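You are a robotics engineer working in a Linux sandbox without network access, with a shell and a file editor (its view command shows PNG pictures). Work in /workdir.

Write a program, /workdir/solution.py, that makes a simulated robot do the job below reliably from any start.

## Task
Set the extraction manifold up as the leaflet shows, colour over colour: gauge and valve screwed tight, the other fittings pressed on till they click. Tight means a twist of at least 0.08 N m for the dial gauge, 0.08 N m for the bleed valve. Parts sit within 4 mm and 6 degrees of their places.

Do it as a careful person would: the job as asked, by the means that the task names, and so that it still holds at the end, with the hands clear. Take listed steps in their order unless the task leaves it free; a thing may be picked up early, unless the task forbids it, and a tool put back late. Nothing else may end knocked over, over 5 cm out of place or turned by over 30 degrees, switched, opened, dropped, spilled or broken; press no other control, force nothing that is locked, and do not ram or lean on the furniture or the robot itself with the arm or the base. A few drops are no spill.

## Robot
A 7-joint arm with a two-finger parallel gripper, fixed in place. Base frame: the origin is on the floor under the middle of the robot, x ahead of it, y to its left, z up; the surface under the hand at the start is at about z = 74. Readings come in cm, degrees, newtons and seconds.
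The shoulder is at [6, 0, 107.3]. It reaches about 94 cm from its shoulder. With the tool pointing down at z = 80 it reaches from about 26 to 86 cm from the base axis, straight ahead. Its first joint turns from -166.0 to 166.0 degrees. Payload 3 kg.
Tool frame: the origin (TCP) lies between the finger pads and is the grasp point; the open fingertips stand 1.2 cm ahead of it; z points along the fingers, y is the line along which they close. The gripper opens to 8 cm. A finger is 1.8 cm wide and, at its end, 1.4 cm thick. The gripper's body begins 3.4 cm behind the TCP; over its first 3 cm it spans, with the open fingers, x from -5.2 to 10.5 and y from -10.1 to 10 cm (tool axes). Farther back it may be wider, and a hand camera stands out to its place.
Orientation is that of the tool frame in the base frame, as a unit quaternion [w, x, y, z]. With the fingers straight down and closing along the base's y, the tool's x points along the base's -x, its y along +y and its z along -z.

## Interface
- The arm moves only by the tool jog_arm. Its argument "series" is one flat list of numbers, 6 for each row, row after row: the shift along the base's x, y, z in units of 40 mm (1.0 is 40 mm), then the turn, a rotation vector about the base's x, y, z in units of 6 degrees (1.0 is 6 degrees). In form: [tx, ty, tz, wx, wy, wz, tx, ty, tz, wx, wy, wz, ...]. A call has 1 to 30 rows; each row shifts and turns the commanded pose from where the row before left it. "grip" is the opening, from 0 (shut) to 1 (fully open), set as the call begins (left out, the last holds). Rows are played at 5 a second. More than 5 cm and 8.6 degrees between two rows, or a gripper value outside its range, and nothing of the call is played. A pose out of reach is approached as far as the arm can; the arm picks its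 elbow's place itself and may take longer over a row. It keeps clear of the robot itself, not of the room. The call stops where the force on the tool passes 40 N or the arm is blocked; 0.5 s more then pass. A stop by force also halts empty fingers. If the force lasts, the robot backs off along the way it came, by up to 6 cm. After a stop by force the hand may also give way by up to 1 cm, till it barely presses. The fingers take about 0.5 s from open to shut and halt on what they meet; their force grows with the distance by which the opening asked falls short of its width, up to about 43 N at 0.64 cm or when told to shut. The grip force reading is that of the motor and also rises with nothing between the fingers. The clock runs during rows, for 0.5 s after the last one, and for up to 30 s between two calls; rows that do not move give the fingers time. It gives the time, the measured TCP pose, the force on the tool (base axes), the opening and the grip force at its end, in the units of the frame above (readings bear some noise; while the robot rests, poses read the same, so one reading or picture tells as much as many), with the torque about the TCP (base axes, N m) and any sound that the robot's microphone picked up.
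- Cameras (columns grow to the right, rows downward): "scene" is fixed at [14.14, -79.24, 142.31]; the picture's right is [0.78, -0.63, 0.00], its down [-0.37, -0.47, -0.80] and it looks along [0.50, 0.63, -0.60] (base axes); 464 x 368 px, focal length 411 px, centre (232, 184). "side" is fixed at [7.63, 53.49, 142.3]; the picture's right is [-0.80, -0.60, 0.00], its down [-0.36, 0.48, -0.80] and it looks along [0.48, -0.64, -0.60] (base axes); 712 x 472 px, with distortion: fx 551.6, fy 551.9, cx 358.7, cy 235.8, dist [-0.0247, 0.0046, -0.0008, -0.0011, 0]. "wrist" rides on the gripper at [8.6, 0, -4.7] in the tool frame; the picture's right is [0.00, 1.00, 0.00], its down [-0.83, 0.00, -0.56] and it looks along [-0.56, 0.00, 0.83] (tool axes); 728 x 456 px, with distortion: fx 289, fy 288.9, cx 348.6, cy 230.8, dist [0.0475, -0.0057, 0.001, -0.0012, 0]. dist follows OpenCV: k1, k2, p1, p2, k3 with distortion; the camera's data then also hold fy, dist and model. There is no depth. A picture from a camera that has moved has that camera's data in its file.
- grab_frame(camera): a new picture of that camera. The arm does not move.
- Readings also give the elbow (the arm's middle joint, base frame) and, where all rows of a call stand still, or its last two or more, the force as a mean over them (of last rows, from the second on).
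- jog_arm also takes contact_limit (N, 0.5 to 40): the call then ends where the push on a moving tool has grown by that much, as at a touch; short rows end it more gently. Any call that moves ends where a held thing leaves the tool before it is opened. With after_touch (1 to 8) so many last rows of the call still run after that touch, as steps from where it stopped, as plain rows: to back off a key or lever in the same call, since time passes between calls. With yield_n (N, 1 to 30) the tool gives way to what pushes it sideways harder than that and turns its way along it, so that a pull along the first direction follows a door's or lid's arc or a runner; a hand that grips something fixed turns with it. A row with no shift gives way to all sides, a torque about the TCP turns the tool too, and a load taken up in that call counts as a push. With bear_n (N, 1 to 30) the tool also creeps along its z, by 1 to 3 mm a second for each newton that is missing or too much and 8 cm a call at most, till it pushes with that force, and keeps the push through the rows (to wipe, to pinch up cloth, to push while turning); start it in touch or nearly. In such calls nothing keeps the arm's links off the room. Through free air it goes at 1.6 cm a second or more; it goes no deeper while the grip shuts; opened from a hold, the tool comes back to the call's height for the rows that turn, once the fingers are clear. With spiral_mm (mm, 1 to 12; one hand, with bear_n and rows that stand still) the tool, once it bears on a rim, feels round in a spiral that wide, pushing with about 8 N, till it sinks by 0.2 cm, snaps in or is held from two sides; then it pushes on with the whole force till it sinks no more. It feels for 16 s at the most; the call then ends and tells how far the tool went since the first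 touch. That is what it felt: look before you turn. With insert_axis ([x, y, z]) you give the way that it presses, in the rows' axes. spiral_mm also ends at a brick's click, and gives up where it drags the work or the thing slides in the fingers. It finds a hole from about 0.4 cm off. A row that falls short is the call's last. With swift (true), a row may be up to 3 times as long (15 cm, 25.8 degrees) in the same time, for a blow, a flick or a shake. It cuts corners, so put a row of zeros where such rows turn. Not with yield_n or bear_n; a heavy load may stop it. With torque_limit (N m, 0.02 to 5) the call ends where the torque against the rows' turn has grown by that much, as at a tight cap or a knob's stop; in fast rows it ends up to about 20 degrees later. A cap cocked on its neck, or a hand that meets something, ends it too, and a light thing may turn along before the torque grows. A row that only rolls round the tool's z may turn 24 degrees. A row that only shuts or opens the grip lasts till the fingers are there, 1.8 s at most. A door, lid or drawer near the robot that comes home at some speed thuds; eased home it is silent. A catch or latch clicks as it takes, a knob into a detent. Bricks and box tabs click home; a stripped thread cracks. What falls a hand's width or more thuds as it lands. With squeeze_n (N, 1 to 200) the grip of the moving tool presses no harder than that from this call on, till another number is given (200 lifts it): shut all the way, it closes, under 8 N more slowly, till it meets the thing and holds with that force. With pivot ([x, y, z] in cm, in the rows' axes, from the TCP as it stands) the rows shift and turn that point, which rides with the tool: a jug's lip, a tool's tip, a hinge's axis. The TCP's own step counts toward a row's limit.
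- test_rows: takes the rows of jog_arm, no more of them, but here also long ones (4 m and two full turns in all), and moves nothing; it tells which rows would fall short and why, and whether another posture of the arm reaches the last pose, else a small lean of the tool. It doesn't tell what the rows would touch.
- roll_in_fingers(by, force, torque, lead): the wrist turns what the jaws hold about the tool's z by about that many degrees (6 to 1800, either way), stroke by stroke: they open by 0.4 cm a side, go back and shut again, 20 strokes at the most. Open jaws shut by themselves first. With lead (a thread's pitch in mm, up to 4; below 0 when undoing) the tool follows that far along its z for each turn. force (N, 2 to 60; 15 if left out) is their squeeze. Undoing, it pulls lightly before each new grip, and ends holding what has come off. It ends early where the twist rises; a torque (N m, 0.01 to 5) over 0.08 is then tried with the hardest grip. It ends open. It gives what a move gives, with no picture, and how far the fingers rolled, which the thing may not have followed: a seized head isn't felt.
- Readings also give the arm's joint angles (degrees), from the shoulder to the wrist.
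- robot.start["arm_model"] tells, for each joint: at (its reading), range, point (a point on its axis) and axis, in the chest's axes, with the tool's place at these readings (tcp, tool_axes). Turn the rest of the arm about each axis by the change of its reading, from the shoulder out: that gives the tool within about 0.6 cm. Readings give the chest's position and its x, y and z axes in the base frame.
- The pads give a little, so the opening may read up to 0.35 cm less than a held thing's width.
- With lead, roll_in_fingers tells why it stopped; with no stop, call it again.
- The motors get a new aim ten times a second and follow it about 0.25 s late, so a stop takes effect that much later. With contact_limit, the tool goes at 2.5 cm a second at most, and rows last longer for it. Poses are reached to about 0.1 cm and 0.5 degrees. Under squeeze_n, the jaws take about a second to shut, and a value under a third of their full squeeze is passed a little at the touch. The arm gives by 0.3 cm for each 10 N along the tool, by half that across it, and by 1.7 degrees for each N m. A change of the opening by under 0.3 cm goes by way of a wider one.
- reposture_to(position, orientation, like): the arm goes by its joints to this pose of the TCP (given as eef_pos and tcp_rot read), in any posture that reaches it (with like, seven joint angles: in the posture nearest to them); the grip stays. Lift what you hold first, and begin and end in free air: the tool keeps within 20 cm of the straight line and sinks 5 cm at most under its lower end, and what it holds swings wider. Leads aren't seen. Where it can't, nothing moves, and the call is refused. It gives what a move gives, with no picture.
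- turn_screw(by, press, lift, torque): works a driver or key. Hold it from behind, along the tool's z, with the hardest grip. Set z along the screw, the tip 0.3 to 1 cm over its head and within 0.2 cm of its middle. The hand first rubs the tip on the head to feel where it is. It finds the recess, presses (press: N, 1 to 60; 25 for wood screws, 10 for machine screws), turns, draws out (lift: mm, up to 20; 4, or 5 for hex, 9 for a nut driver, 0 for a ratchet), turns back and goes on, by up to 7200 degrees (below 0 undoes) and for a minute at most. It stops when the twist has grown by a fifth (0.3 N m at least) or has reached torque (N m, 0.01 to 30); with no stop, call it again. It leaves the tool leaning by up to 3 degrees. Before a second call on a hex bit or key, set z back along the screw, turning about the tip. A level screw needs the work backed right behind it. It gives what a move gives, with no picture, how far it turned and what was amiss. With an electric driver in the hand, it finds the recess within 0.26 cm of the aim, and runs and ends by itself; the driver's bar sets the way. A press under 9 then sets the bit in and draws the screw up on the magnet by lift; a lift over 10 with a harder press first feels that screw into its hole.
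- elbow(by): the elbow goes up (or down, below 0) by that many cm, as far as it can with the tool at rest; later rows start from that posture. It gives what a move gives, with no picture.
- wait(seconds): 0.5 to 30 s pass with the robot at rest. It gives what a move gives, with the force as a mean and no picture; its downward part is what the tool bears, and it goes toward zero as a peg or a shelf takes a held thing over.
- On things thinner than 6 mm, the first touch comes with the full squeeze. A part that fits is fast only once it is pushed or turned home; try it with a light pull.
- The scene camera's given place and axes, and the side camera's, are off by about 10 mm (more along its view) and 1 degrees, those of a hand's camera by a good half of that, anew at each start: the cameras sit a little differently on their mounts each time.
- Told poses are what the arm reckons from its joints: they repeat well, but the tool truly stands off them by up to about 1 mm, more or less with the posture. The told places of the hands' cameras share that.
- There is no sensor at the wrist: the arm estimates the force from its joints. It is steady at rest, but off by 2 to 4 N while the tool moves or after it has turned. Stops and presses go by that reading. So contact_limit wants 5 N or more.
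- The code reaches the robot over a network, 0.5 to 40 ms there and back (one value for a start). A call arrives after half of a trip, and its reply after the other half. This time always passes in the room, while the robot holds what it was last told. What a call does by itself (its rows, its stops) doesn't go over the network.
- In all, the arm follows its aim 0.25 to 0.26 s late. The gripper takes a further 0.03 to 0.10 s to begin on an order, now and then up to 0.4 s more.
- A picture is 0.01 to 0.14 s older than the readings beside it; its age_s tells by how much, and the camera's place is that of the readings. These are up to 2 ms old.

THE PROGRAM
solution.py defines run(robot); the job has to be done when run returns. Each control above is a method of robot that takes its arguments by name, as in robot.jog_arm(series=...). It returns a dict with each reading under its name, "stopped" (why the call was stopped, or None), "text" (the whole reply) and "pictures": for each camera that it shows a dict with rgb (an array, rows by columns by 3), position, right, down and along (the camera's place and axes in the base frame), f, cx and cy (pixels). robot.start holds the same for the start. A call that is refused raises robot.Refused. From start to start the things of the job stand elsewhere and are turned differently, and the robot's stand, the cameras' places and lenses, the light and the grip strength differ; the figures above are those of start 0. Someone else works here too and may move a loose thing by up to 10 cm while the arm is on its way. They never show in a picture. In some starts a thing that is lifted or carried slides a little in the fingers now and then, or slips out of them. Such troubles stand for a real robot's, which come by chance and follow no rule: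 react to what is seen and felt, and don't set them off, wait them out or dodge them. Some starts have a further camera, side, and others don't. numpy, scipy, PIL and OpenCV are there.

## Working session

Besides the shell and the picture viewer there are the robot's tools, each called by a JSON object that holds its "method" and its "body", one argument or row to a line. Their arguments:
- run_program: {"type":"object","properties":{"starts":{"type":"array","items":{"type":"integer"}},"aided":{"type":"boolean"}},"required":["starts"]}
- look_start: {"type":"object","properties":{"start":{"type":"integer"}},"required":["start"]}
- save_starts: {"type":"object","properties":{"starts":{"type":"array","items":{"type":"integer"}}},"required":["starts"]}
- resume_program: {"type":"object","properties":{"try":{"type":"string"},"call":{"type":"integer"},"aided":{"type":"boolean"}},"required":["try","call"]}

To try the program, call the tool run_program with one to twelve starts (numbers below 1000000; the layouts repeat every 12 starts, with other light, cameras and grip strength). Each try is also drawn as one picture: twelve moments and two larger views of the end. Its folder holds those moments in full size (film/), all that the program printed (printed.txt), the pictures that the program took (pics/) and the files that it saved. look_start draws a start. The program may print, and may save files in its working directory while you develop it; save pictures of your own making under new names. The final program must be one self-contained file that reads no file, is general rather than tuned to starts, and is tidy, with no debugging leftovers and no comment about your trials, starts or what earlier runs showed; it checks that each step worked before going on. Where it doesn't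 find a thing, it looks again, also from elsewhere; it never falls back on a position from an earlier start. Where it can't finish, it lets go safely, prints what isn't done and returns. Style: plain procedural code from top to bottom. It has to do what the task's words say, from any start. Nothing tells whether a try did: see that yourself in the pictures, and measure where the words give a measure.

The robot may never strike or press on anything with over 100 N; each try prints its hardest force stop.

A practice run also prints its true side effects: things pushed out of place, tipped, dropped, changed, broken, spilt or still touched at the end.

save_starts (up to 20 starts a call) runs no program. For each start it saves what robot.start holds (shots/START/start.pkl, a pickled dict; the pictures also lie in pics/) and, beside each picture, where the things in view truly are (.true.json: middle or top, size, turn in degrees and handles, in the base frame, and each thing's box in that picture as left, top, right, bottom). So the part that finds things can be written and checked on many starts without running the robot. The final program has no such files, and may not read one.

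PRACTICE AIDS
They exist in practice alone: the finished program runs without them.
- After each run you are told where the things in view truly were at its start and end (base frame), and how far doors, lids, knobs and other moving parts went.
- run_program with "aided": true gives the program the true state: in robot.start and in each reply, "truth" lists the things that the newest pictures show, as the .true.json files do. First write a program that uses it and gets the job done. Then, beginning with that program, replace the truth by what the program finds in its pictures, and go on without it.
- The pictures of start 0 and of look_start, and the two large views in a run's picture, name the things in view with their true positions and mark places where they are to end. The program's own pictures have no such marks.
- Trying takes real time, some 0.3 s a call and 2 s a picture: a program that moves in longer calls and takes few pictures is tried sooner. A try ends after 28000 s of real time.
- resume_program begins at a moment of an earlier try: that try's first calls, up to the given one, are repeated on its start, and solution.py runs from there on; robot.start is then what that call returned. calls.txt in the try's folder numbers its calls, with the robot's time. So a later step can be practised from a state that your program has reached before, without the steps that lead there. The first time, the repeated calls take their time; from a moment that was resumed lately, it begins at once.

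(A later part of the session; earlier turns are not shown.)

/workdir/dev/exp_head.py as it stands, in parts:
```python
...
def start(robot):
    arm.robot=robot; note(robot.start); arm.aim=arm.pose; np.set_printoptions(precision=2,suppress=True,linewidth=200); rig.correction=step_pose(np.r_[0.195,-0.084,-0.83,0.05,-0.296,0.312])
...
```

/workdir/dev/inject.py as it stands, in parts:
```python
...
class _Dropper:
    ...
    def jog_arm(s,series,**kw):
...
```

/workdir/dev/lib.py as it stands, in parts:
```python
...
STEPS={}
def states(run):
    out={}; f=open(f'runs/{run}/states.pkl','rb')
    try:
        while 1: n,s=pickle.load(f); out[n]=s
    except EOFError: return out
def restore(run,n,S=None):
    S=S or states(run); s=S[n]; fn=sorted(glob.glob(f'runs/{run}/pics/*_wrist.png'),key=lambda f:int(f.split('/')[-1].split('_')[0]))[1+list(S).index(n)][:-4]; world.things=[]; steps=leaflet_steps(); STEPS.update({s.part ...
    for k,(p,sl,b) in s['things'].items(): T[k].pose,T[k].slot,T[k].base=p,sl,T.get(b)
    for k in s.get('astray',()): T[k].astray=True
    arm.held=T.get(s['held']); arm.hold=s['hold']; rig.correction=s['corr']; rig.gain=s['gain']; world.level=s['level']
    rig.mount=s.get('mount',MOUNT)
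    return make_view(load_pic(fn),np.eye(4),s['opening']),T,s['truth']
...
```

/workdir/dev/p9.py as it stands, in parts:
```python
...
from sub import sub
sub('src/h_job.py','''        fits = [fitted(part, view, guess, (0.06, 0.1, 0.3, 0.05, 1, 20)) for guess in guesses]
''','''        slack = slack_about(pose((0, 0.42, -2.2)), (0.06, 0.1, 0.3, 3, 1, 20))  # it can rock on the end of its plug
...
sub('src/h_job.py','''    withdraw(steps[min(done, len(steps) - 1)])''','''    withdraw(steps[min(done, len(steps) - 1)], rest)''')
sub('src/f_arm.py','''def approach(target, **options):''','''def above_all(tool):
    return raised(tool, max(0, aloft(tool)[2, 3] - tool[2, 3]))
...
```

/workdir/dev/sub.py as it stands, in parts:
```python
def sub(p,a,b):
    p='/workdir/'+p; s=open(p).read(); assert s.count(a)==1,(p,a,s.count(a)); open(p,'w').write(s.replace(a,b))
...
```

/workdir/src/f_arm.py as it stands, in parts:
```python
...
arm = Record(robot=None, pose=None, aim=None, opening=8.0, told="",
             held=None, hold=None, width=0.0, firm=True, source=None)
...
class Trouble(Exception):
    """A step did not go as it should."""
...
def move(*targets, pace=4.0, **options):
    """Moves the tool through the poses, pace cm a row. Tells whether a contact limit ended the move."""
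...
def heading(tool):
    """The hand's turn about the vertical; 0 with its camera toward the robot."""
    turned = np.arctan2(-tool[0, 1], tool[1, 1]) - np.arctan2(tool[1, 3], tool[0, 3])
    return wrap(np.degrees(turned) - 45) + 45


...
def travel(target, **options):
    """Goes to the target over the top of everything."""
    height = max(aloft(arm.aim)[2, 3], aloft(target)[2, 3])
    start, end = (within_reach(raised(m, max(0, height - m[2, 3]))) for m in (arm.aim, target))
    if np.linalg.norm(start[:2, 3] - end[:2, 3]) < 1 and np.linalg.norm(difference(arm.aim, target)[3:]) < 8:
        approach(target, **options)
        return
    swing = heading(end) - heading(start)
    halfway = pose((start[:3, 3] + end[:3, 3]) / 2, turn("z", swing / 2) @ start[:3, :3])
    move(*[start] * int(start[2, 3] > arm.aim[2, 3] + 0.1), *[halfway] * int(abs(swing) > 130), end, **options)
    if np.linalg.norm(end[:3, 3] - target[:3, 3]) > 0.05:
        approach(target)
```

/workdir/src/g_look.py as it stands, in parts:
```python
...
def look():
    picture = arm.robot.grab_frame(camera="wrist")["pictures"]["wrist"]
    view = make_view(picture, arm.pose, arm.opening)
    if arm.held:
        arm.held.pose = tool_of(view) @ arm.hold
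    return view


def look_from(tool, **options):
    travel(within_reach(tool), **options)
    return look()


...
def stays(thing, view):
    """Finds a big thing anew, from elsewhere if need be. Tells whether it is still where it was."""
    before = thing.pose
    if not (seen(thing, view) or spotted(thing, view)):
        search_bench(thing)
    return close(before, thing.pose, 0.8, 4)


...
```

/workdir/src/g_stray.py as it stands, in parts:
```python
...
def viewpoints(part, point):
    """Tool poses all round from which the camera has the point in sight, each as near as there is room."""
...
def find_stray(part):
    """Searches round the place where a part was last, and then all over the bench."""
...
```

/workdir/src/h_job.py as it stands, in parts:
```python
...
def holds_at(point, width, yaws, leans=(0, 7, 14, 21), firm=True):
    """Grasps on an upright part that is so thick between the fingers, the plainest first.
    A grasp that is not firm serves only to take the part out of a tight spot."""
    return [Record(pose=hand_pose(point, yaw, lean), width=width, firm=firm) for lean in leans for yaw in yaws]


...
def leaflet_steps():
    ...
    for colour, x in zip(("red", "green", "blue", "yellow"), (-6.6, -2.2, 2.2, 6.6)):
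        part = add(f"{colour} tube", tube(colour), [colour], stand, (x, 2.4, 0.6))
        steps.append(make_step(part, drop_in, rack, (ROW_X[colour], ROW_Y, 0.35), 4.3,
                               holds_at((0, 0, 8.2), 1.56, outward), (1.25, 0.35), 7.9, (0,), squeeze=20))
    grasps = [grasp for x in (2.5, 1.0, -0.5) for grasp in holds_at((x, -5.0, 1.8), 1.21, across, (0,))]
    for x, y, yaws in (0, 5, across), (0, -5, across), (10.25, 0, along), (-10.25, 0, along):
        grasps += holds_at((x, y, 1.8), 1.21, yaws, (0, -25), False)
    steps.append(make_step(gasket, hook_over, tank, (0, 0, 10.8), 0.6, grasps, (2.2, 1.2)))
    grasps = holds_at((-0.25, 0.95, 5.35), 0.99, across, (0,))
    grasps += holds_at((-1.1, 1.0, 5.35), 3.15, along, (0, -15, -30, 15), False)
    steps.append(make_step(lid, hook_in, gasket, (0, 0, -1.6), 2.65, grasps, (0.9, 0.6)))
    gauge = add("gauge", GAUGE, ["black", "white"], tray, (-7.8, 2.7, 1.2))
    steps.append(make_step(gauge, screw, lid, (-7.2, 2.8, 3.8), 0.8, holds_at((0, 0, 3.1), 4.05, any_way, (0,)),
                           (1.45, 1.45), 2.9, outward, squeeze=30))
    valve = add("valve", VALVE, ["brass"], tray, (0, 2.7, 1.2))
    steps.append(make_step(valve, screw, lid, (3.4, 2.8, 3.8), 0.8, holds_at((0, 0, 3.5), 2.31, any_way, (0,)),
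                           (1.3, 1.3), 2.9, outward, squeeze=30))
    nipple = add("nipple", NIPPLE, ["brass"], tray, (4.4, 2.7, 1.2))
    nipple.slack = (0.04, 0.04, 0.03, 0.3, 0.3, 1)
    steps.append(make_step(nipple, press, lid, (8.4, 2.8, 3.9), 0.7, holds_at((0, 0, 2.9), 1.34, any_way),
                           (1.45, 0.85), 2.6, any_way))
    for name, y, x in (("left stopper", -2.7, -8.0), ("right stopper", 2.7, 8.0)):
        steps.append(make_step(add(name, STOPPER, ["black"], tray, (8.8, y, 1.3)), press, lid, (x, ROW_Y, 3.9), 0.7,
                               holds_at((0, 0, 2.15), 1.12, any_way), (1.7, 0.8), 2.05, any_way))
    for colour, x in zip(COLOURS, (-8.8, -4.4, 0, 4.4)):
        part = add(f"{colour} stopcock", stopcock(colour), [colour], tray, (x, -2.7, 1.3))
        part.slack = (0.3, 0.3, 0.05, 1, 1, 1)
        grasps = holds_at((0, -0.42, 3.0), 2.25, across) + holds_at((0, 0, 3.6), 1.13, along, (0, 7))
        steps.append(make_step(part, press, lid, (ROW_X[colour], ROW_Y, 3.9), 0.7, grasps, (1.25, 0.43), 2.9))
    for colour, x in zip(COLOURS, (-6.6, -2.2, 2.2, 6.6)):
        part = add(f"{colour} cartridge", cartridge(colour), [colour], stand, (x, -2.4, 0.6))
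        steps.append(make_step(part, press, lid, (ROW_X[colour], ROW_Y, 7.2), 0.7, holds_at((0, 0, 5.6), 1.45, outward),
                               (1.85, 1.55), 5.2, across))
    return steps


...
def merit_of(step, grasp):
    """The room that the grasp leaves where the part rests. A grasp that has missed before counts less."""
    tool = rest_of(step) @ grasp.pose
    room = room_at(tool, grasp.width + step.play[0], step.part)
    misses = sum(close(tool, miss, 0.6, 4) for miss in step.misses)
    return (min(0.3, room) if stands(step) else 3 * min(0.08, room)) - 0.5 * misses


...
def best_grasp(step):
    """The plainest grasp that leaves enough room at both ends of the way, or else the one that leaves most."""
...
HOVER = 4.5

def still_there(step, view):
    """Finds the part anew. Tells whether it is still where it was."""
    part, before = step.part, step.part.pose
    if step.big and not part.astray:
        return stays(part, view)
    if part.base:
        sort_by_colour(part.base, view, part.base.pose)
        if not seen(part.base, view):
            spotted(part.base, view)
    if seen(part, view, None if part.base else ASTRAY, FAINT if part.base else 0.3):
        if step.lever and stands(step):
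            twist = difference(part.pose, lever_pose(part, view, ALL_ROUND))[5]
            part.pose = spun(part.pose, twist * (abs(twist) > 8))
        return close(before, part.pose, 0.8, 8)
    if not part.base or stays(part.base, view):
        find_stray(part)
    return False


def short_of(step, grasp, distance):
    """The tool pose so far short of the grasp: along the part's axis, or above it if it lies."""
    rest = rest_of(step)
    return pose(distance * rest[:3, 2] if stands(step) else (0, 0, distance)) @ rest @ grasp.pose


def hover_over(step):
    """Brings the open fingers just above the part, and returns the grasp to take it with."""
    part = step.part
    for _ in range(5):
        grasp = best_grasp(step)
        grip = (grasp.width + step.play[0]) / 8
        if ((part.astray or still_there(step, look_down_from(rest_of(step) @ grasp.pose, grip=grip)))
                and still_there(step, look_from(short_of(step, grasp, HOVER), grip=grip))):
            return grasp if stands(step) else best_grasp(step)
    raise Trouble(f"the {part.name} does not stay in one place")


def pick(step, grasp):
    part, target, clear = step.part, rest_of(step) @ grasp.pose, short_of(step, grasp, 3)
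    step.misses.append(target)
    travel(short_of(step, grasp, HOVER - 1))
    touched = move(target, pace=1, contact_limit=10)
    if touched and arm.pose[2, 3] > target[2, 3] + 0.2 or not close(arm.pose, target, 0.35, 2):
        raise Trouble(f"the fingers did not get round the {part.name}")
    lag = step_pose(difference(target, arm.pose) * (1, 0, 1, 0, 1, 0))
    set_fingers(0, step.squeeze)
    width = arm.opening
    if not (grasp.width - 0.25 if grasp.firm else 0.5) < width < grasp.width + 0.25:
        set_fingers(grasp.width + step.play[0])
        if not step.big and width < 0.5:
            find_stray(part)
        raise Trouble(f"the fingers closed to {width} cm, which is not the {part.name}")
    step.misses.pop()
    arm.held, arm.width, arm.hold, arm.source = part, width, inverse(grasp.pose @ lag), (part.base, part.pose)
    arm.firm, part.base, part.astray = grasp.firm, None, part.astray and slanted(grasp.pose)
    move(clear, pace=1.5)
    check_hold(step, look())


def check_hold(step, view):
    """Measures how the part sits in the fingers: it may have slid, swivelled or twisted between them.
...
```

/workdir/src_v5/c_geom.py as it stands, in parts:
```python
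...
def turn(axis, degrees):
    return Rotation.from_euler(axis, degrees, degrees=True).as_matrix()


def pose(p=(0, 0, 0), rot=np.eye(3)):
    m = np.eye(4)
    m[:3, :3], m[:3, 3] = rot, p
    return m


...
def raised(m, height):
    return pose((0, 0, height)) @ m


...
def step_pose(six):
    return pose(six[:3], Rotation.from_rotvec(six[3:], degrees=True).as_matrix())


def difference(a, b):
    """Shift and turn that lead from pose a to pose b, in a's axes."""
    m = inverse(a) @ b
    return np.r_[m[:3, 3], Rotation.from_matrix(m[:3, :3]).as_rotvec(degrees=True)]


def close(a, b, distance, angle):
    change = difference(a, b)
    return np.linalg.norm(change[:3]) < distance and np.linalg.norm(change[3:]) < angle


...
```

View /workdir/o.png

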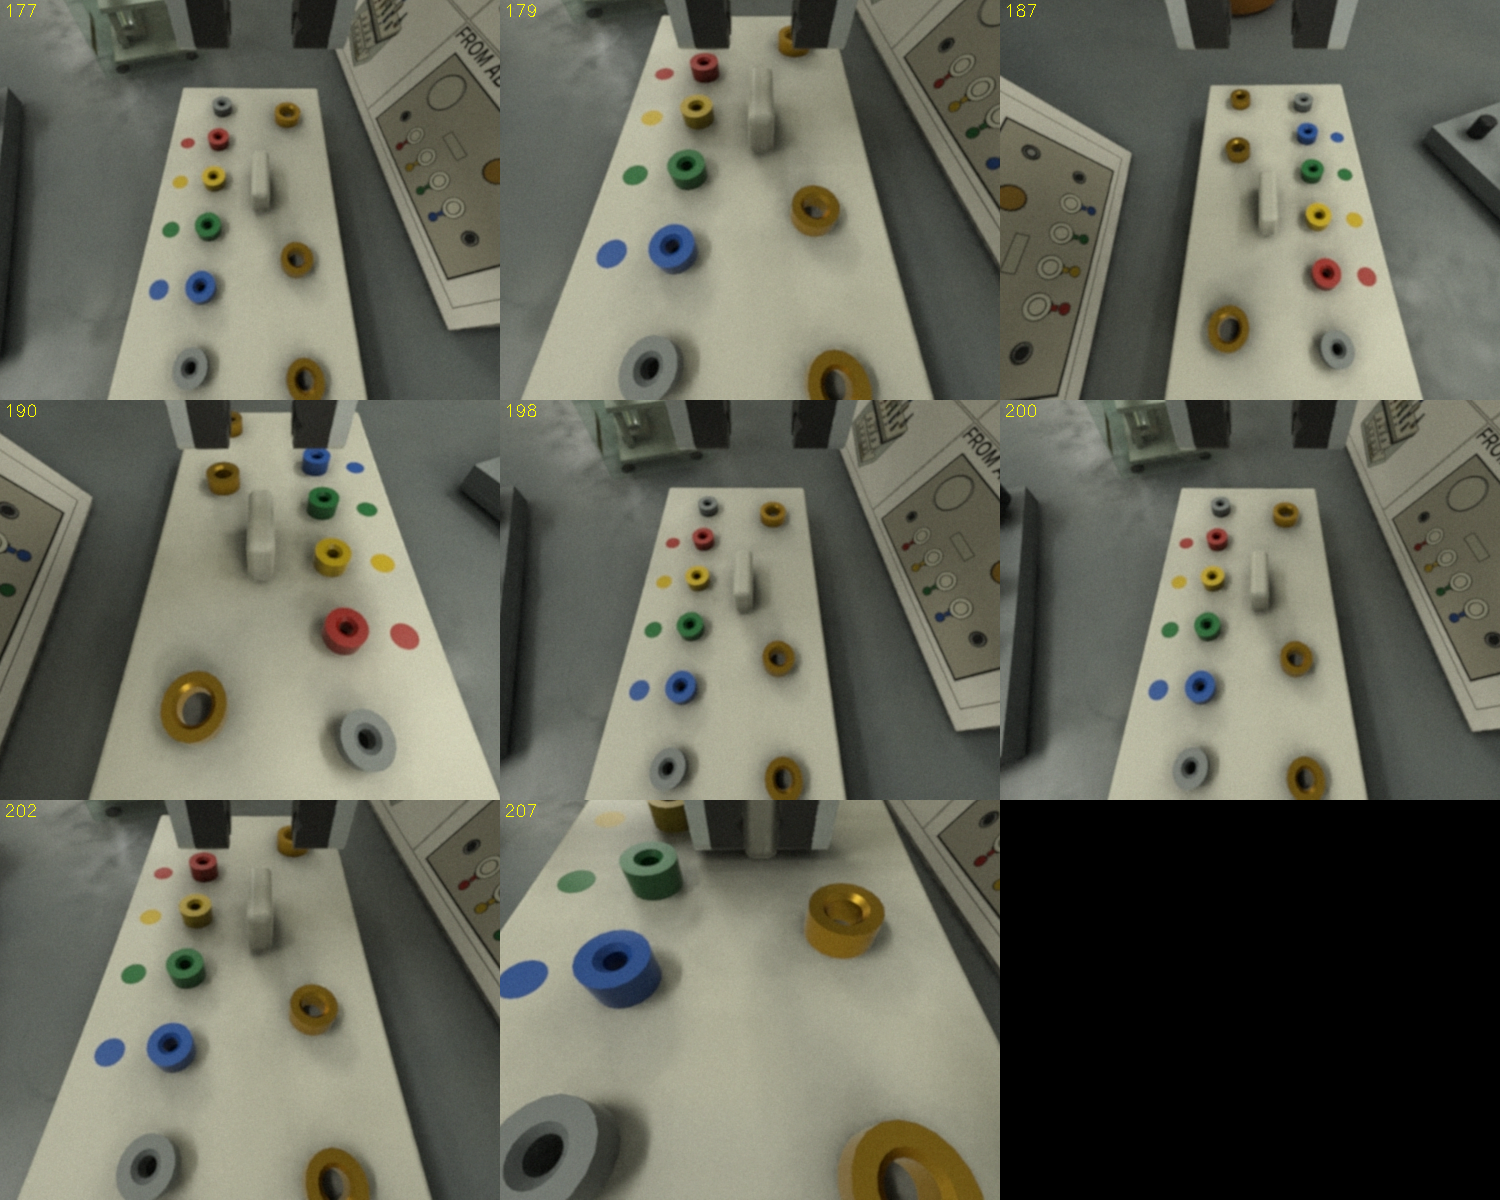

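```bash
cd /workdir && cat > solution.py <<'EOF'
def show(tag, r):
    print(tag, [l for l in r["text"].splitlines() if l.startswith(("eef", "contact", "grip_w", "heard", "stopped"))], [(t["centre"], t["yaw"], t["tilt"]) for t in r.get("truth", []) if t["name"] == "manifold lid"])
def run(robot):
    show("start", robot.start)
    show("pic", robot.grab_frame(camera="wrist"))
    show("up", robot.jog_arm(series=[0, 0, 0.25, 0, 0, 0] * 3 + [0] * 6))
    show("pic", robot.grab_frame(camera="wrist"))
EOF
```

```text
(no output)
```

{"method": "resume_program", "body": {
  "try": "042_start1082",
  "call": 153,
  "aided": true
}}

```text
start 1082: the program ran to its end; ended at 246 s after 3 calls; force stops 0; side effects: none; picture: runs/046_start1082/film.png
truly, at the start (base frame, cm): manifold tank middle [59.5, -10.9, 79.7], turned -74.0 degrees; collection rack middle [69.2, 14.8, 78.9], turned -90.0 degrees; tank gasket middle [55.1, 19.0, 74.5], turned -102.0 degrees; manifold lid middle [70.8, -39.0, 77.0], turned -94.0 degrees; red banded tube middle [83.9, 11.1, 78.9], turned -84.0 degrees; yellow banded tube middle [83.0, 19.9, 78.9], turned -84.0 degrees; green banded tube middle [84.3, 6.7, 78.9], turned -84.0 degrees; blue banded tube middle [83.4, 15.5, 78.9], turned -84.0 degrees; dial gauge middle [49.2, -28.7, 77.1], turned -71.0 degrees; bleed valve middle [51.7, -36.1, 76.9], turned -71.0 degrees; hose nipple middle [53.1, -40.3, 77.4], turned -71.0 degrees; port stopper middle [49.4, -46.2, 76.5], turned -71.0 degrees; port stopper middle [54.5, -44.4, 76.5], turned -71.0 degrees; red stopcock middle [44.8, -33.8, 77.2], turned -71.0 degrees; yellow stopcock middle [47.6, -42.1, 77.2], turned -71.0 degrees; green stopcock middle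 [43.4, -29.6, 77.2], turned -71.0 degrees
truly, at the end (base frame, cm): manifold tank middle [59.5, -10.9, 79.7], turned -74.0 degrees; collection rack middle [59.6, -10.8, 79.9], turned -74.0 degrees; tank gasket middle [59.5, -10.9, 85.3], turned -74.0 degrees; manifold lid middle [70.9, -39.0, 77.0], turned -94.0 degrees; red banded tube middle [56.3, -6.8, 79.7], turned -74.0 degrees; yellow banded tube middle [57.2, -9.9, 79.7], turned -73.0 degrees; green banded tube middle [58.0, -12.8, 79.7], turned -31.0 degrees; blue banded tube middle [58.9, -15.9, 79.7], turned -77.0 degrees; dial gauge middle [49.2, -28.7, 77.1], turned -71.0 degrees; bleed valve middle [51.7, -36.1, 76.9], turned -71.0 degrees; hose nipple middle [53.1, -40.3, 77.4], turned -71.0 degrees; port stopper middle [49.4, -46.2, 76.5], turned -71.0 degrees; port stopper middle [54.5, -44.4, 76.5], turned -71.0 degrees; red stopcock middle [44.8, -33.8, 77.2], turned -71.0 degrees; yellow stopcock middle [47.6, -42.1, 77.2], turned -71.0 degrees; green stopcock middle [43.4, -29.6, 77.2], turned -71.0 degrees
start ['eef_pos: [71.83, -38.64, 79.76]', 'contact_force: [-3.5, -0.5, 8.3]', 'grip_width: 1.94'] [([70.9, -39.0, 77.0], -94.0, 0)]
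pic [] [([70.9, -39.0, 77.0], -94.0, 0)]
up ['eef_pos: [71.82, -38.64, 82.2]', 'contact_force: [1.6, -2.1, -0.3]', 'grip_width: 1.9'] [([70.9, -39.0, 77.0], -94.0, 0)]
pic [] [([70.9, -39.0, 77.0], -94.0, 0)]
```

```bash
cd /workdir && cat > dev/p10.py <<'EOF'
import sys; sys.path.insert(0,'dev')
from sub import sub
sub('src/f_arm.py','''    """Goes to the target over the top of everything."""''','''    """Goes to the target over the top of everything. A new opening of the fingers waits till they are up."""''')
sub('src/f_arm.py','''    move(*[start] * int(start[2, 3] > arm.aim[2, 3] + 0.1), *[halfway] * int(abs(swing) > 130), end, **options)
''','''    if options and start[2, 3] > arm.aim[2, 3] + 0.1:
        move(start)
    move(*[start] * int(start[2, 3] > arm.aim[2, 3] + 0.3), *[halfway] * int(abs(swing) > 130), end, **options)
''')
sub('src/h_job.py','''    grasps = holds_at((-0.25, 0.95, 5.35), 0.99, across, (0,))''','''    grasps = holds_at((-0.15, 0.98, 5.35), 0.99, across, (0,))''')
sub('src/h_job.py','''2.65, grasps, (0.9, 0.6)))''','''2.65, grasps, (0.7, 0.6)))''')
sub('src/h_job.py','''        grasps = holds_at((0, -0.42, 3.0), 2.25, across) + holds_at((0, 0, 3.6), 1.13, along, (0, 7))
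''','''        grasps = holds_at((0, -0.42, 3.0), 2.25, across) + holds_at((0, -0.42, 3.3), 2.25, across, (0,))
        grasps += holds_at((0, 0, 3.6), 1.13, along, (0, 7))
''')
sub('src/h_job.py','''def still_there(step, view):
    """Finds the part anew. Tells whether it is still where it was."""''','''def still_there(step, view, close_up):
    """Finds the part anew. Tells whether it is still where it was. Only a close picture shows that a part is
    missing from its slot: from afar, steel is faint against the tray."""''')
sub('src/h_job.py','''        return close(before, part.pose, 0.8, 8)
    if not part.base or stays(part.base, view):
        find_stray(part)
    return False
''','''    elif part.base and not stays(part.base, view):
        return False
    elif close_up:
        find_stray(part)
        return False
    return close(before, part.pose, 0.8, 8)
''')
sub('src/h_job.py','''grasp.pose, grip=grip)))
                and still_there(step, look_from(short_of(step, grasp, HOVER), grip=grip))):''','''grasp.pose, grip=grip), False))
                and still_there(step, look_from(short_of(step, grasp, HOVER), grip=grip), True)):''')
sub('src/h_job.py','''    lag = step_pose(difference(target, arm.pose) * (1, 0, 1, 0, 1, 0))
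''','''    if arm.pose[2, 3] > target[2, 3] + 0.12:  # a finger rests on something, and would drop as it shuts
        move(raised(arm.pose, 0.03))
    lag = step_pose(difference(target, arm.pose) * (1, 0, 1, 0, 1, 0))
''')
sub('src/h_job.py','''    move(clear, pace=1.5)
    check_hold(step, look())
''','''    if "snap" in arm.told:
        raise Trouble(f"the {part.name} clicked home as the fingers took it")
    move(clear, pace=1.5)
    check_hold(step, look())
''')
EOF
python3 dev/p10.py; cat dev/inject.py; python3 - <<'EOF'
import sys; sys.path.insert(0,'dev')
from lib import *
import time
run='034_start57'; S=states(run); n=[k for k,s in S.items() if s['held']=='valve'][0]
v,T,tr=restore(run,n,S); arm.held=None; arm.aim=pose((45,-30,104),DOWN); st=STEPS['valve']; p=st.part; p.base=None; p.astray=True; st.home=p.pose
for xy in (62,-66.4),(50,-70),(35,-72),(70,-55),(30,-20),(20,-40),(80,-30):
    p.pose=None; vp=viewpoints(p,np.r_[xy,75.2]); out=[]
    for b in range(0,360,45):
        p.pose=pose((*xy,75.0),turn('z',b)@turn('y',80))@pose((0,0,-2)); g=best_grasp(st); out.append((round(merit_of(st,g),2),int(g.firm)))
    print(xy,[round(heading(t)) for t in vp],out)
EOF
```

```text
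# ---- development: deliberate drops in the middle of a move, and going on after a failed step
import random as _random
_DROP=Record(rng=None,at=None,count={},plan=lambda name,k,rng: rng.uniform(0.7,6) if k==0 and rng.random()<(0.4 if 'tube' in name else 0.25) else None)
_pick=pick
def pick(step,grasp):
    name=step.part.name
    if _DROP.rng is None: _DROP.rng=_random.Random(int(world.things[0].pose[0,3]*100000))
    k=_DROP.count.get(name,0); _DROP.count[name]=k+1
    _DROP.delay=_DROP.plan(name,k,_DROP.rng); _DROP.at=None
    return _pick(step,grasp)
class _Dropper:
    def __init__(s,r): s.r=r; s.start=r.start; s.Refused=r.Refused
    def __getattr__(s,k): return getattr(s.r,k)
    def jog_arm(s,series,**kw):
        if arm.held and getattr(_DROP,'delay',None) is not None and 'snap' not in arm.told:
            if _DROP.at is None: _DROP.at=_S.t+_DROP.delay
            n=len(series)//6; k=int(max(0,(_DROP.at-_S.t)*5))
            if k<n:
                L(' * DROP',arm.held.name,round(_DROP.delay,1)); _DROP.delay=None
                if k: s.r.jog_arm(series=series[:6*k],**kw)
                s.r.jog_arm(series=(series[6*k:]+[0.0]*18)[:18],grip=min(1,(arm.opening+1.0)/8))
                r=dict(s.r.jog_arm(series=REST[0]*4,grip=0,squeeze_n=200)); r['stopped']='the held thing left the tool'
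                return r
        return s.r.jog_arm(series=series,**kw)
def run(robot):
    t0=_time.process_time(); _run(_Dropper(_Proxy(robot))); L('end cpu',_time.process_time()-t0)
_attempt=attempt
def attempt(step):
    try: return _attempt(step)
    except Trouble as e:
        step.fails=getattr(step,'fails',0)+(3 if 'nowhere' in str(e) else 1)
        if step.fails>6: step.stuck=True
        raise
_mount=mount
_SKIPPED=[]
def mount(step):
    if 'cartridge' in step.part.name and step.part.name.split()[0]+' stopcock' in _SKIPPED: return
    try: _mount(step)
    except Trouble as e:
        if step.big: raise
        print('SKIP',step.part.name); L(' * SKIP',step.part.name); _SKIPPED.append(step.part.name)
        withdraw(step)
        if arm.held: arm.held=None; set_fingers(8)
        step.part.base=step.part.pose=None; world.things=[t for t in world.things if t is not step.part]
(62, -66.4) [] [(0.24, 0), (0.24, 0), (0.24, 0), (0.24, 1), (0.24, 0), (0.24, 0), (0.24, 0), (0.24, 0)]
(50, -70) [144, 174, 205] [(0.24, 0), (0.24, 0), (0.24, 1), (0.24, 1), (0.24, 0), (0.24, 0), (0.24, 1), (0.24, 1)]
(35, -72) [93, 123, 154, -115, 184, 214] [(0.24, 1), (0.24, 1), (0.24, 1), (0.24, 1), (0.24, 1), (0.24, 1), (0.24, 1), (0.24, 1)]
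(70, -55) [] [(0.24, 0), (0.24, 0), (0.24, 0), (0.24, 1), (0.24, 0), (0.24, 0), (0.24, 0), (0.24, 1)]
(30, -20) [33, 62, 4, 92, -26, 122, -55, -85, 153, 184, 215] [(0.24, 1), (0.24, 1), (0.24, 1), (0.24, 1), (0.24, 1), (0.24, 1), (0.24, 1), (0.24, 1)]
(20, -40) [33, 62, 3, 92, -26, 122, -55, 153, -115, 183, 214] [(0.24, 1), (0.24, 1), (0.24, 1), (0.24, 1), (0.24, 1), (0.24, 1), (0.24, 1), (0.24, 1)]
(80, -30) [] [(np.float64(-2.6), 0), (np.float64(-2.65), 0), (np.float64(-2.43), 0), (np.float64(-2.6), 0), (np.float64(-2.58), 0), (np.float64(-2.64), 0), (np.float64(-2.42), 0), (np.float64(-2.65), 0)]
```

```bash
cd /workdir && wc -l src/*.py && cat dev/mk.sh && ls dev && ls
```

```text
   15 src/a_head.py
   85 src/b_models.py
  115 src/c_geom.py
  215 src/d_fit.py
   98 src/e_search.py
  171 src/f_arm.py
  195 src/g_look.py
  234 src/g_stray.py
  580 src/h_job.py
 1708 total
#!/bin/bash
cd /workdir; cat src/*.py "$@" > solution.py
T0.pkl
a1.py
ba0.py
base.py
chk.py
cocks.pkl
cocks2.pkl
e1.py
e2.py
e3.py
e4.py
e5.py
e6.py
e7.py
embed.py
ends.py
ev.py
ev.sh
exp_head.py
fit0.py
fit1.py
goon.py
inject.py
lib.py
log.py
mk.sh
mos.py
names.py
p1.py
p10.py
p2.py
p3.py
p4.py
p5.py
p6.py
p7.py
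p8.py
p9.py
pics.py
resume.py
seeviews.py
seq.py
show.sh
solution_035.py
state.py
sub.py
t1.py
t10.py
t20.py
t21.py
t22.py
t23.py
t24.py
t25.py
t26.py
t27.py
t28.py
t30.py
t31.py
t32.py
t33.py
t34.py
t35.py
t36.py
t37.py
t38.py
t39.py
t40.py
t41.py
t42.py
t43.py
t44.py
t50.py
t51.py
t52.py
t53.py
t54.py
t55.py
t56.py
t57.py
t58.py
t59.py
t60.py
t61.py
t_search.py
t_survey.py
tri.py
tri2.py
tv.py
x.py
x_big.py
zoom.py
dev
o.png
pics
runs
shots
solution.py
src
src_v1
src_v2
src_v3
src_v4
src_v5
start0
v
```

```bash
cd /workdir && cat src/a_head.py src/f_arm.py
```

```text
"""Sets up the extraction manifold as its leaflet shows.

Lengths are in cm and angles in degrees. Every thing is described by a few boxes and
upright cylinders, whose outlines are fitted to the pictures of the wrist camera.
"""
from itertools import chain, product
from types import SimpleNamespace as Record

import cv2
import numpy as np
from scipy.linalg import block_diag
from scipy.ndimage import distance_transform_edt
from scipy.optimize import linear_sum_assignment
from scipy.spatial.transform import Rotation

# ---------------------------------------------------------------- moving the arm

SHOULDER = np.array([6.0, 0.0, 107.3])
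REST = [[0.0] * 6]
arm = Record(robot=None, pose=None, aim=None, opening=8.0, told="",
             held=None, hold=None, width=0.0, firm=True, source=None)
world = Record(things=[], level=74.0)


class Trouble(Exception):
    """A step did not go as it should."""


def note(reply):
    w, x, y, z = reply["tcp_rot"]
    arm.pose = pose(reply["eef_pos"], Rotation.from_quat([x, y, z, w]).as_matrix())
    arm.opening = reply["grip_width"]
    arm.told += reply.get("text", "")
    if arm.held:
        arm.held.pose = arm.pose @ arm.hold
    return reply


def rows_between(a, b, pace):
    shift = b[:3, 3] - a[:3, 3]
    twist = Rotation.from_matrix(b[:3, :3] @ a[:3, :3].T).as_rotvec(degrees=True)
    n = int(max(1, np.ceil(np.linalg.norm(shift) / pace), np.ceil(np.linalg.norm(twist) / 7)))
    return [[*shift / 4 / n, *twist / 6 / n]] * n


def move(*targets, pace=4.0, **options):
    """Moves the tool through the poses, pace cm a row. Tells whether a contact limit ended the move."""
    rows = sum((rows_between(a, b, pace) + REST for a, b in zip((arm.aim,) + targets, targets)), [])
    stopped = None
    while rows and not stopped:
        stopped = note(arm.robot.jog_arm(series=np.ravel(rows[:30]).tolist(), **options))["stopped"]
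        rows = rows[30:]
    lag = difference(targets[-1], arm.pose)
    if stopped or np.linalg.norm(lag[:3]) > 1:
        arm.aim = arm.pose
    else:
        arm.aim = targets[-1] @ step_pose(lag * (0 if "contact_limit" in options else 0.3))
    if arm.held and arm.opening < 0.5:  # the search for it begins below the hand and where it came from
        part, arm.held = arm.held, None
        part.near, (part.base, part.pose) = np.r_[part.pose[:2, 3], world.level], arm.source
        raise Trouble(f"the {part.name} slipped out of the fingers")
    if stopped and "contact_limit" not in options:
        raise Trouble(f"the arm was {stopped}")
    return bool(stopped)


def set_fingers(opening, squeeze=200):
    note(arm.robot.jog_arm(series=REST[0] * 2, grip=opening / 8, squeeze_n=squeeze))


def hand_pose(point, yaw=0, lean=0):
    """A tool pose in a thing's frame. At yaw 0 the camera is at the thing's front and the fingers close
    along its length; lean lowers the camera's side."""
    return pose(point, turn("z", 90 + yaw) @ turn("y", -lean) @ DOWN)


def heading(tool):
    """The hand's turn about the vertical; 0 with its camera toward the robot."""
    turned = np.arctan2(-tool[0, 1], tool[1, 1]) - np.arctan2(tool[1, 3], tool[0, 3])
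    return wrap(np.degrees(turned) - 45) + 45


def wrist_of(tool):
    """The point where the axes of the wrist meet."""
    inward = np.cross((-tool[1, 3], tool[0, 3], 0), tool[:3, 2])
    return tool[:3, 3] - 20.7 * tool[:3, 2] + 8.8 * inward / np.linalg.norm(inward)


def overreach(tool):
    """By how much the wrist would be too far from the shoulder."""
    return np.linalg.norm(wrist_of(tool) - SHOULDER) - 70.8


def within_reach(tool):
    """The pose, drawn toward the robot as far as need be."""
    while overreach(tool) > 0 and np.hypot(*tool[:2, 3]) > 40:
        tool = pose(np.r_[-0.5 * tool[:2, 3] / np.hypot(*tool[:2, 3]), 0]) @ tool
    return tool


def block(x, y, z, step):
    axes = [np.linspace(low, high, int(np.ceil((high - low) / step)) + 1) for low, high in (x, y, z)]
    return np.stack(np.meshgrid(*axes), -1).reshape(-1, 3)


HAND = np.vstack([block((-5.2, 3.4), (-10.1, 10.1), (-11, -3.4), 1.1), block((3.4, 10.6), (-3, 3), (-11, -3.4), 1.1),
                  block((-7, 7), (-7, 7), (-27, -11), 3.5)])


def finger_points(opening):
    half = opening / 2
    finger = np.vstack([block((-0.9, 0.9), (half, half + 1.4), (0, 1.2), 0.45),
                        block((-1, 1), (half, half + 1.7), (-1, -0.4), 0.5),
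                        block((-1.1, 1.1), (half + 0.3, half + 2.6), (-3.4, -1.6), 0.6)])
    return np.vstack([finger, finger * (1, -1, 1)])


def gap(points, things):
    """The smallest distance from the points to one of the things."""
    least = 30
    for thing in things:
        p, s = apply(inverse(thing.pose), points)[:, None], thing.solids
        size = np.max(np.hypot(abs(s[:, 1]) + s[:, 5], abs(s[:, 2]) + s[:, 6]) + s[:, 4])
        p = p[np.linalg.norm(p[:, 0], axis=1) < size + least]
        if len(p):
            dx, dy = abs(p[..., 0] - s[:, 1]), abs(p[..., 1] - s[:, 2])
            side = np.where(s[:, 0] == 1, np.hypot(dx, dy) - s[:, 5], np.maximum(dx - s[:, 5], dy - s[:, 6]))
            least = min(least, np.maximum(side, np.maximum(s[:, 3] - p[..., 2], p[..., 2] - s[:, 4])).min())
    return least


def others(*left_out):
    return [thing for thing in world.things if thing.pose is not None and all(thing is not x for x in left_out)]


def clearance(points, part):
    """The smallest distance from the points to the bench or to anything on it but the part."""
    return min(points[:, 2].min() - world.level, gap(points, others(part)))


def room_at(tool, opening, part):
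    """How much room there is to spare with the tool at this pose: below 0 it is too tight or too far."""
    if not -130 < heading(tool) < 215:
        return -20
    reach = -max(overreach(tool), overreach(raised(tool, 9)))
    if reach < -0.5:
        return 3 * reach
    return min(3 * reach, clearance(apply(tool, HAND), part) - 0.8, clearance(wrist_of(tool)[None], part) - 8,
               clearance(apply(tool, finger_points(opening)), part))


def aloft(tool):
    """The pose at the height where the hand and what it holds pass over everything on the bench."""
    points = np.vstack([HAND, finger_points(8)])
    if arm.held:
        points = np.vstack([points, *corners_of(make_thing("load", arm.held.solids, arm.hold))])
    tops = [corners_of(thing)[..., 2].max() for thing in others(arm.held) if thing.name != "leaflet"]
    top = max(tops + [world.level + 11.5])
    return raised(tool, top + 2.5 - apply(tool, points)[:, 2].min())


def above_all(tool):
    return raised(tool, max(0, aloft(tool)[2, 3] - tool[2, 3]))


def approach(target, **options):
    if move(target, pace=2.5, contact_limit=15, **options):
        raise Trouble("the hand met something on its way")


def travel(target, **options):
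    """Goes to the target over the top of everything. A new opening of the fingers waits till they are up."""
    height = max(aloft(arm.aim)[2, 3], aloft(target)[2, 3])
    start, end = (within_reach(raised(m, max(0, height - m[2, 3]))) for m in (arm.aim, target))
    if np.linalg.norm(start[:2, 3] - end[:2, 3]) < 1 and np.linalg.norm(difference(arm.aim, target)[3:]) < 8:
        approach(target, **options)
        return
    swing = heading(end) - heading(start)
    halfway = pose((start[:3, 3] + end[:3, 3]) / 2, turn("z", swing / 2) @ start[:3, :3])
    if options and start[2, 3] > arm.aim[2, 3] + 0.1:
        move(start)
    move(*[start] * int(start[2, 3] > arm.aim[2, 3] + 0.3), *[halfway] * int(abs(swing) > 130), end, **options)
    if np.linalg.norm(end[:3, 3] - target[:3, 3]) > 0.05:
        approach(target)
```

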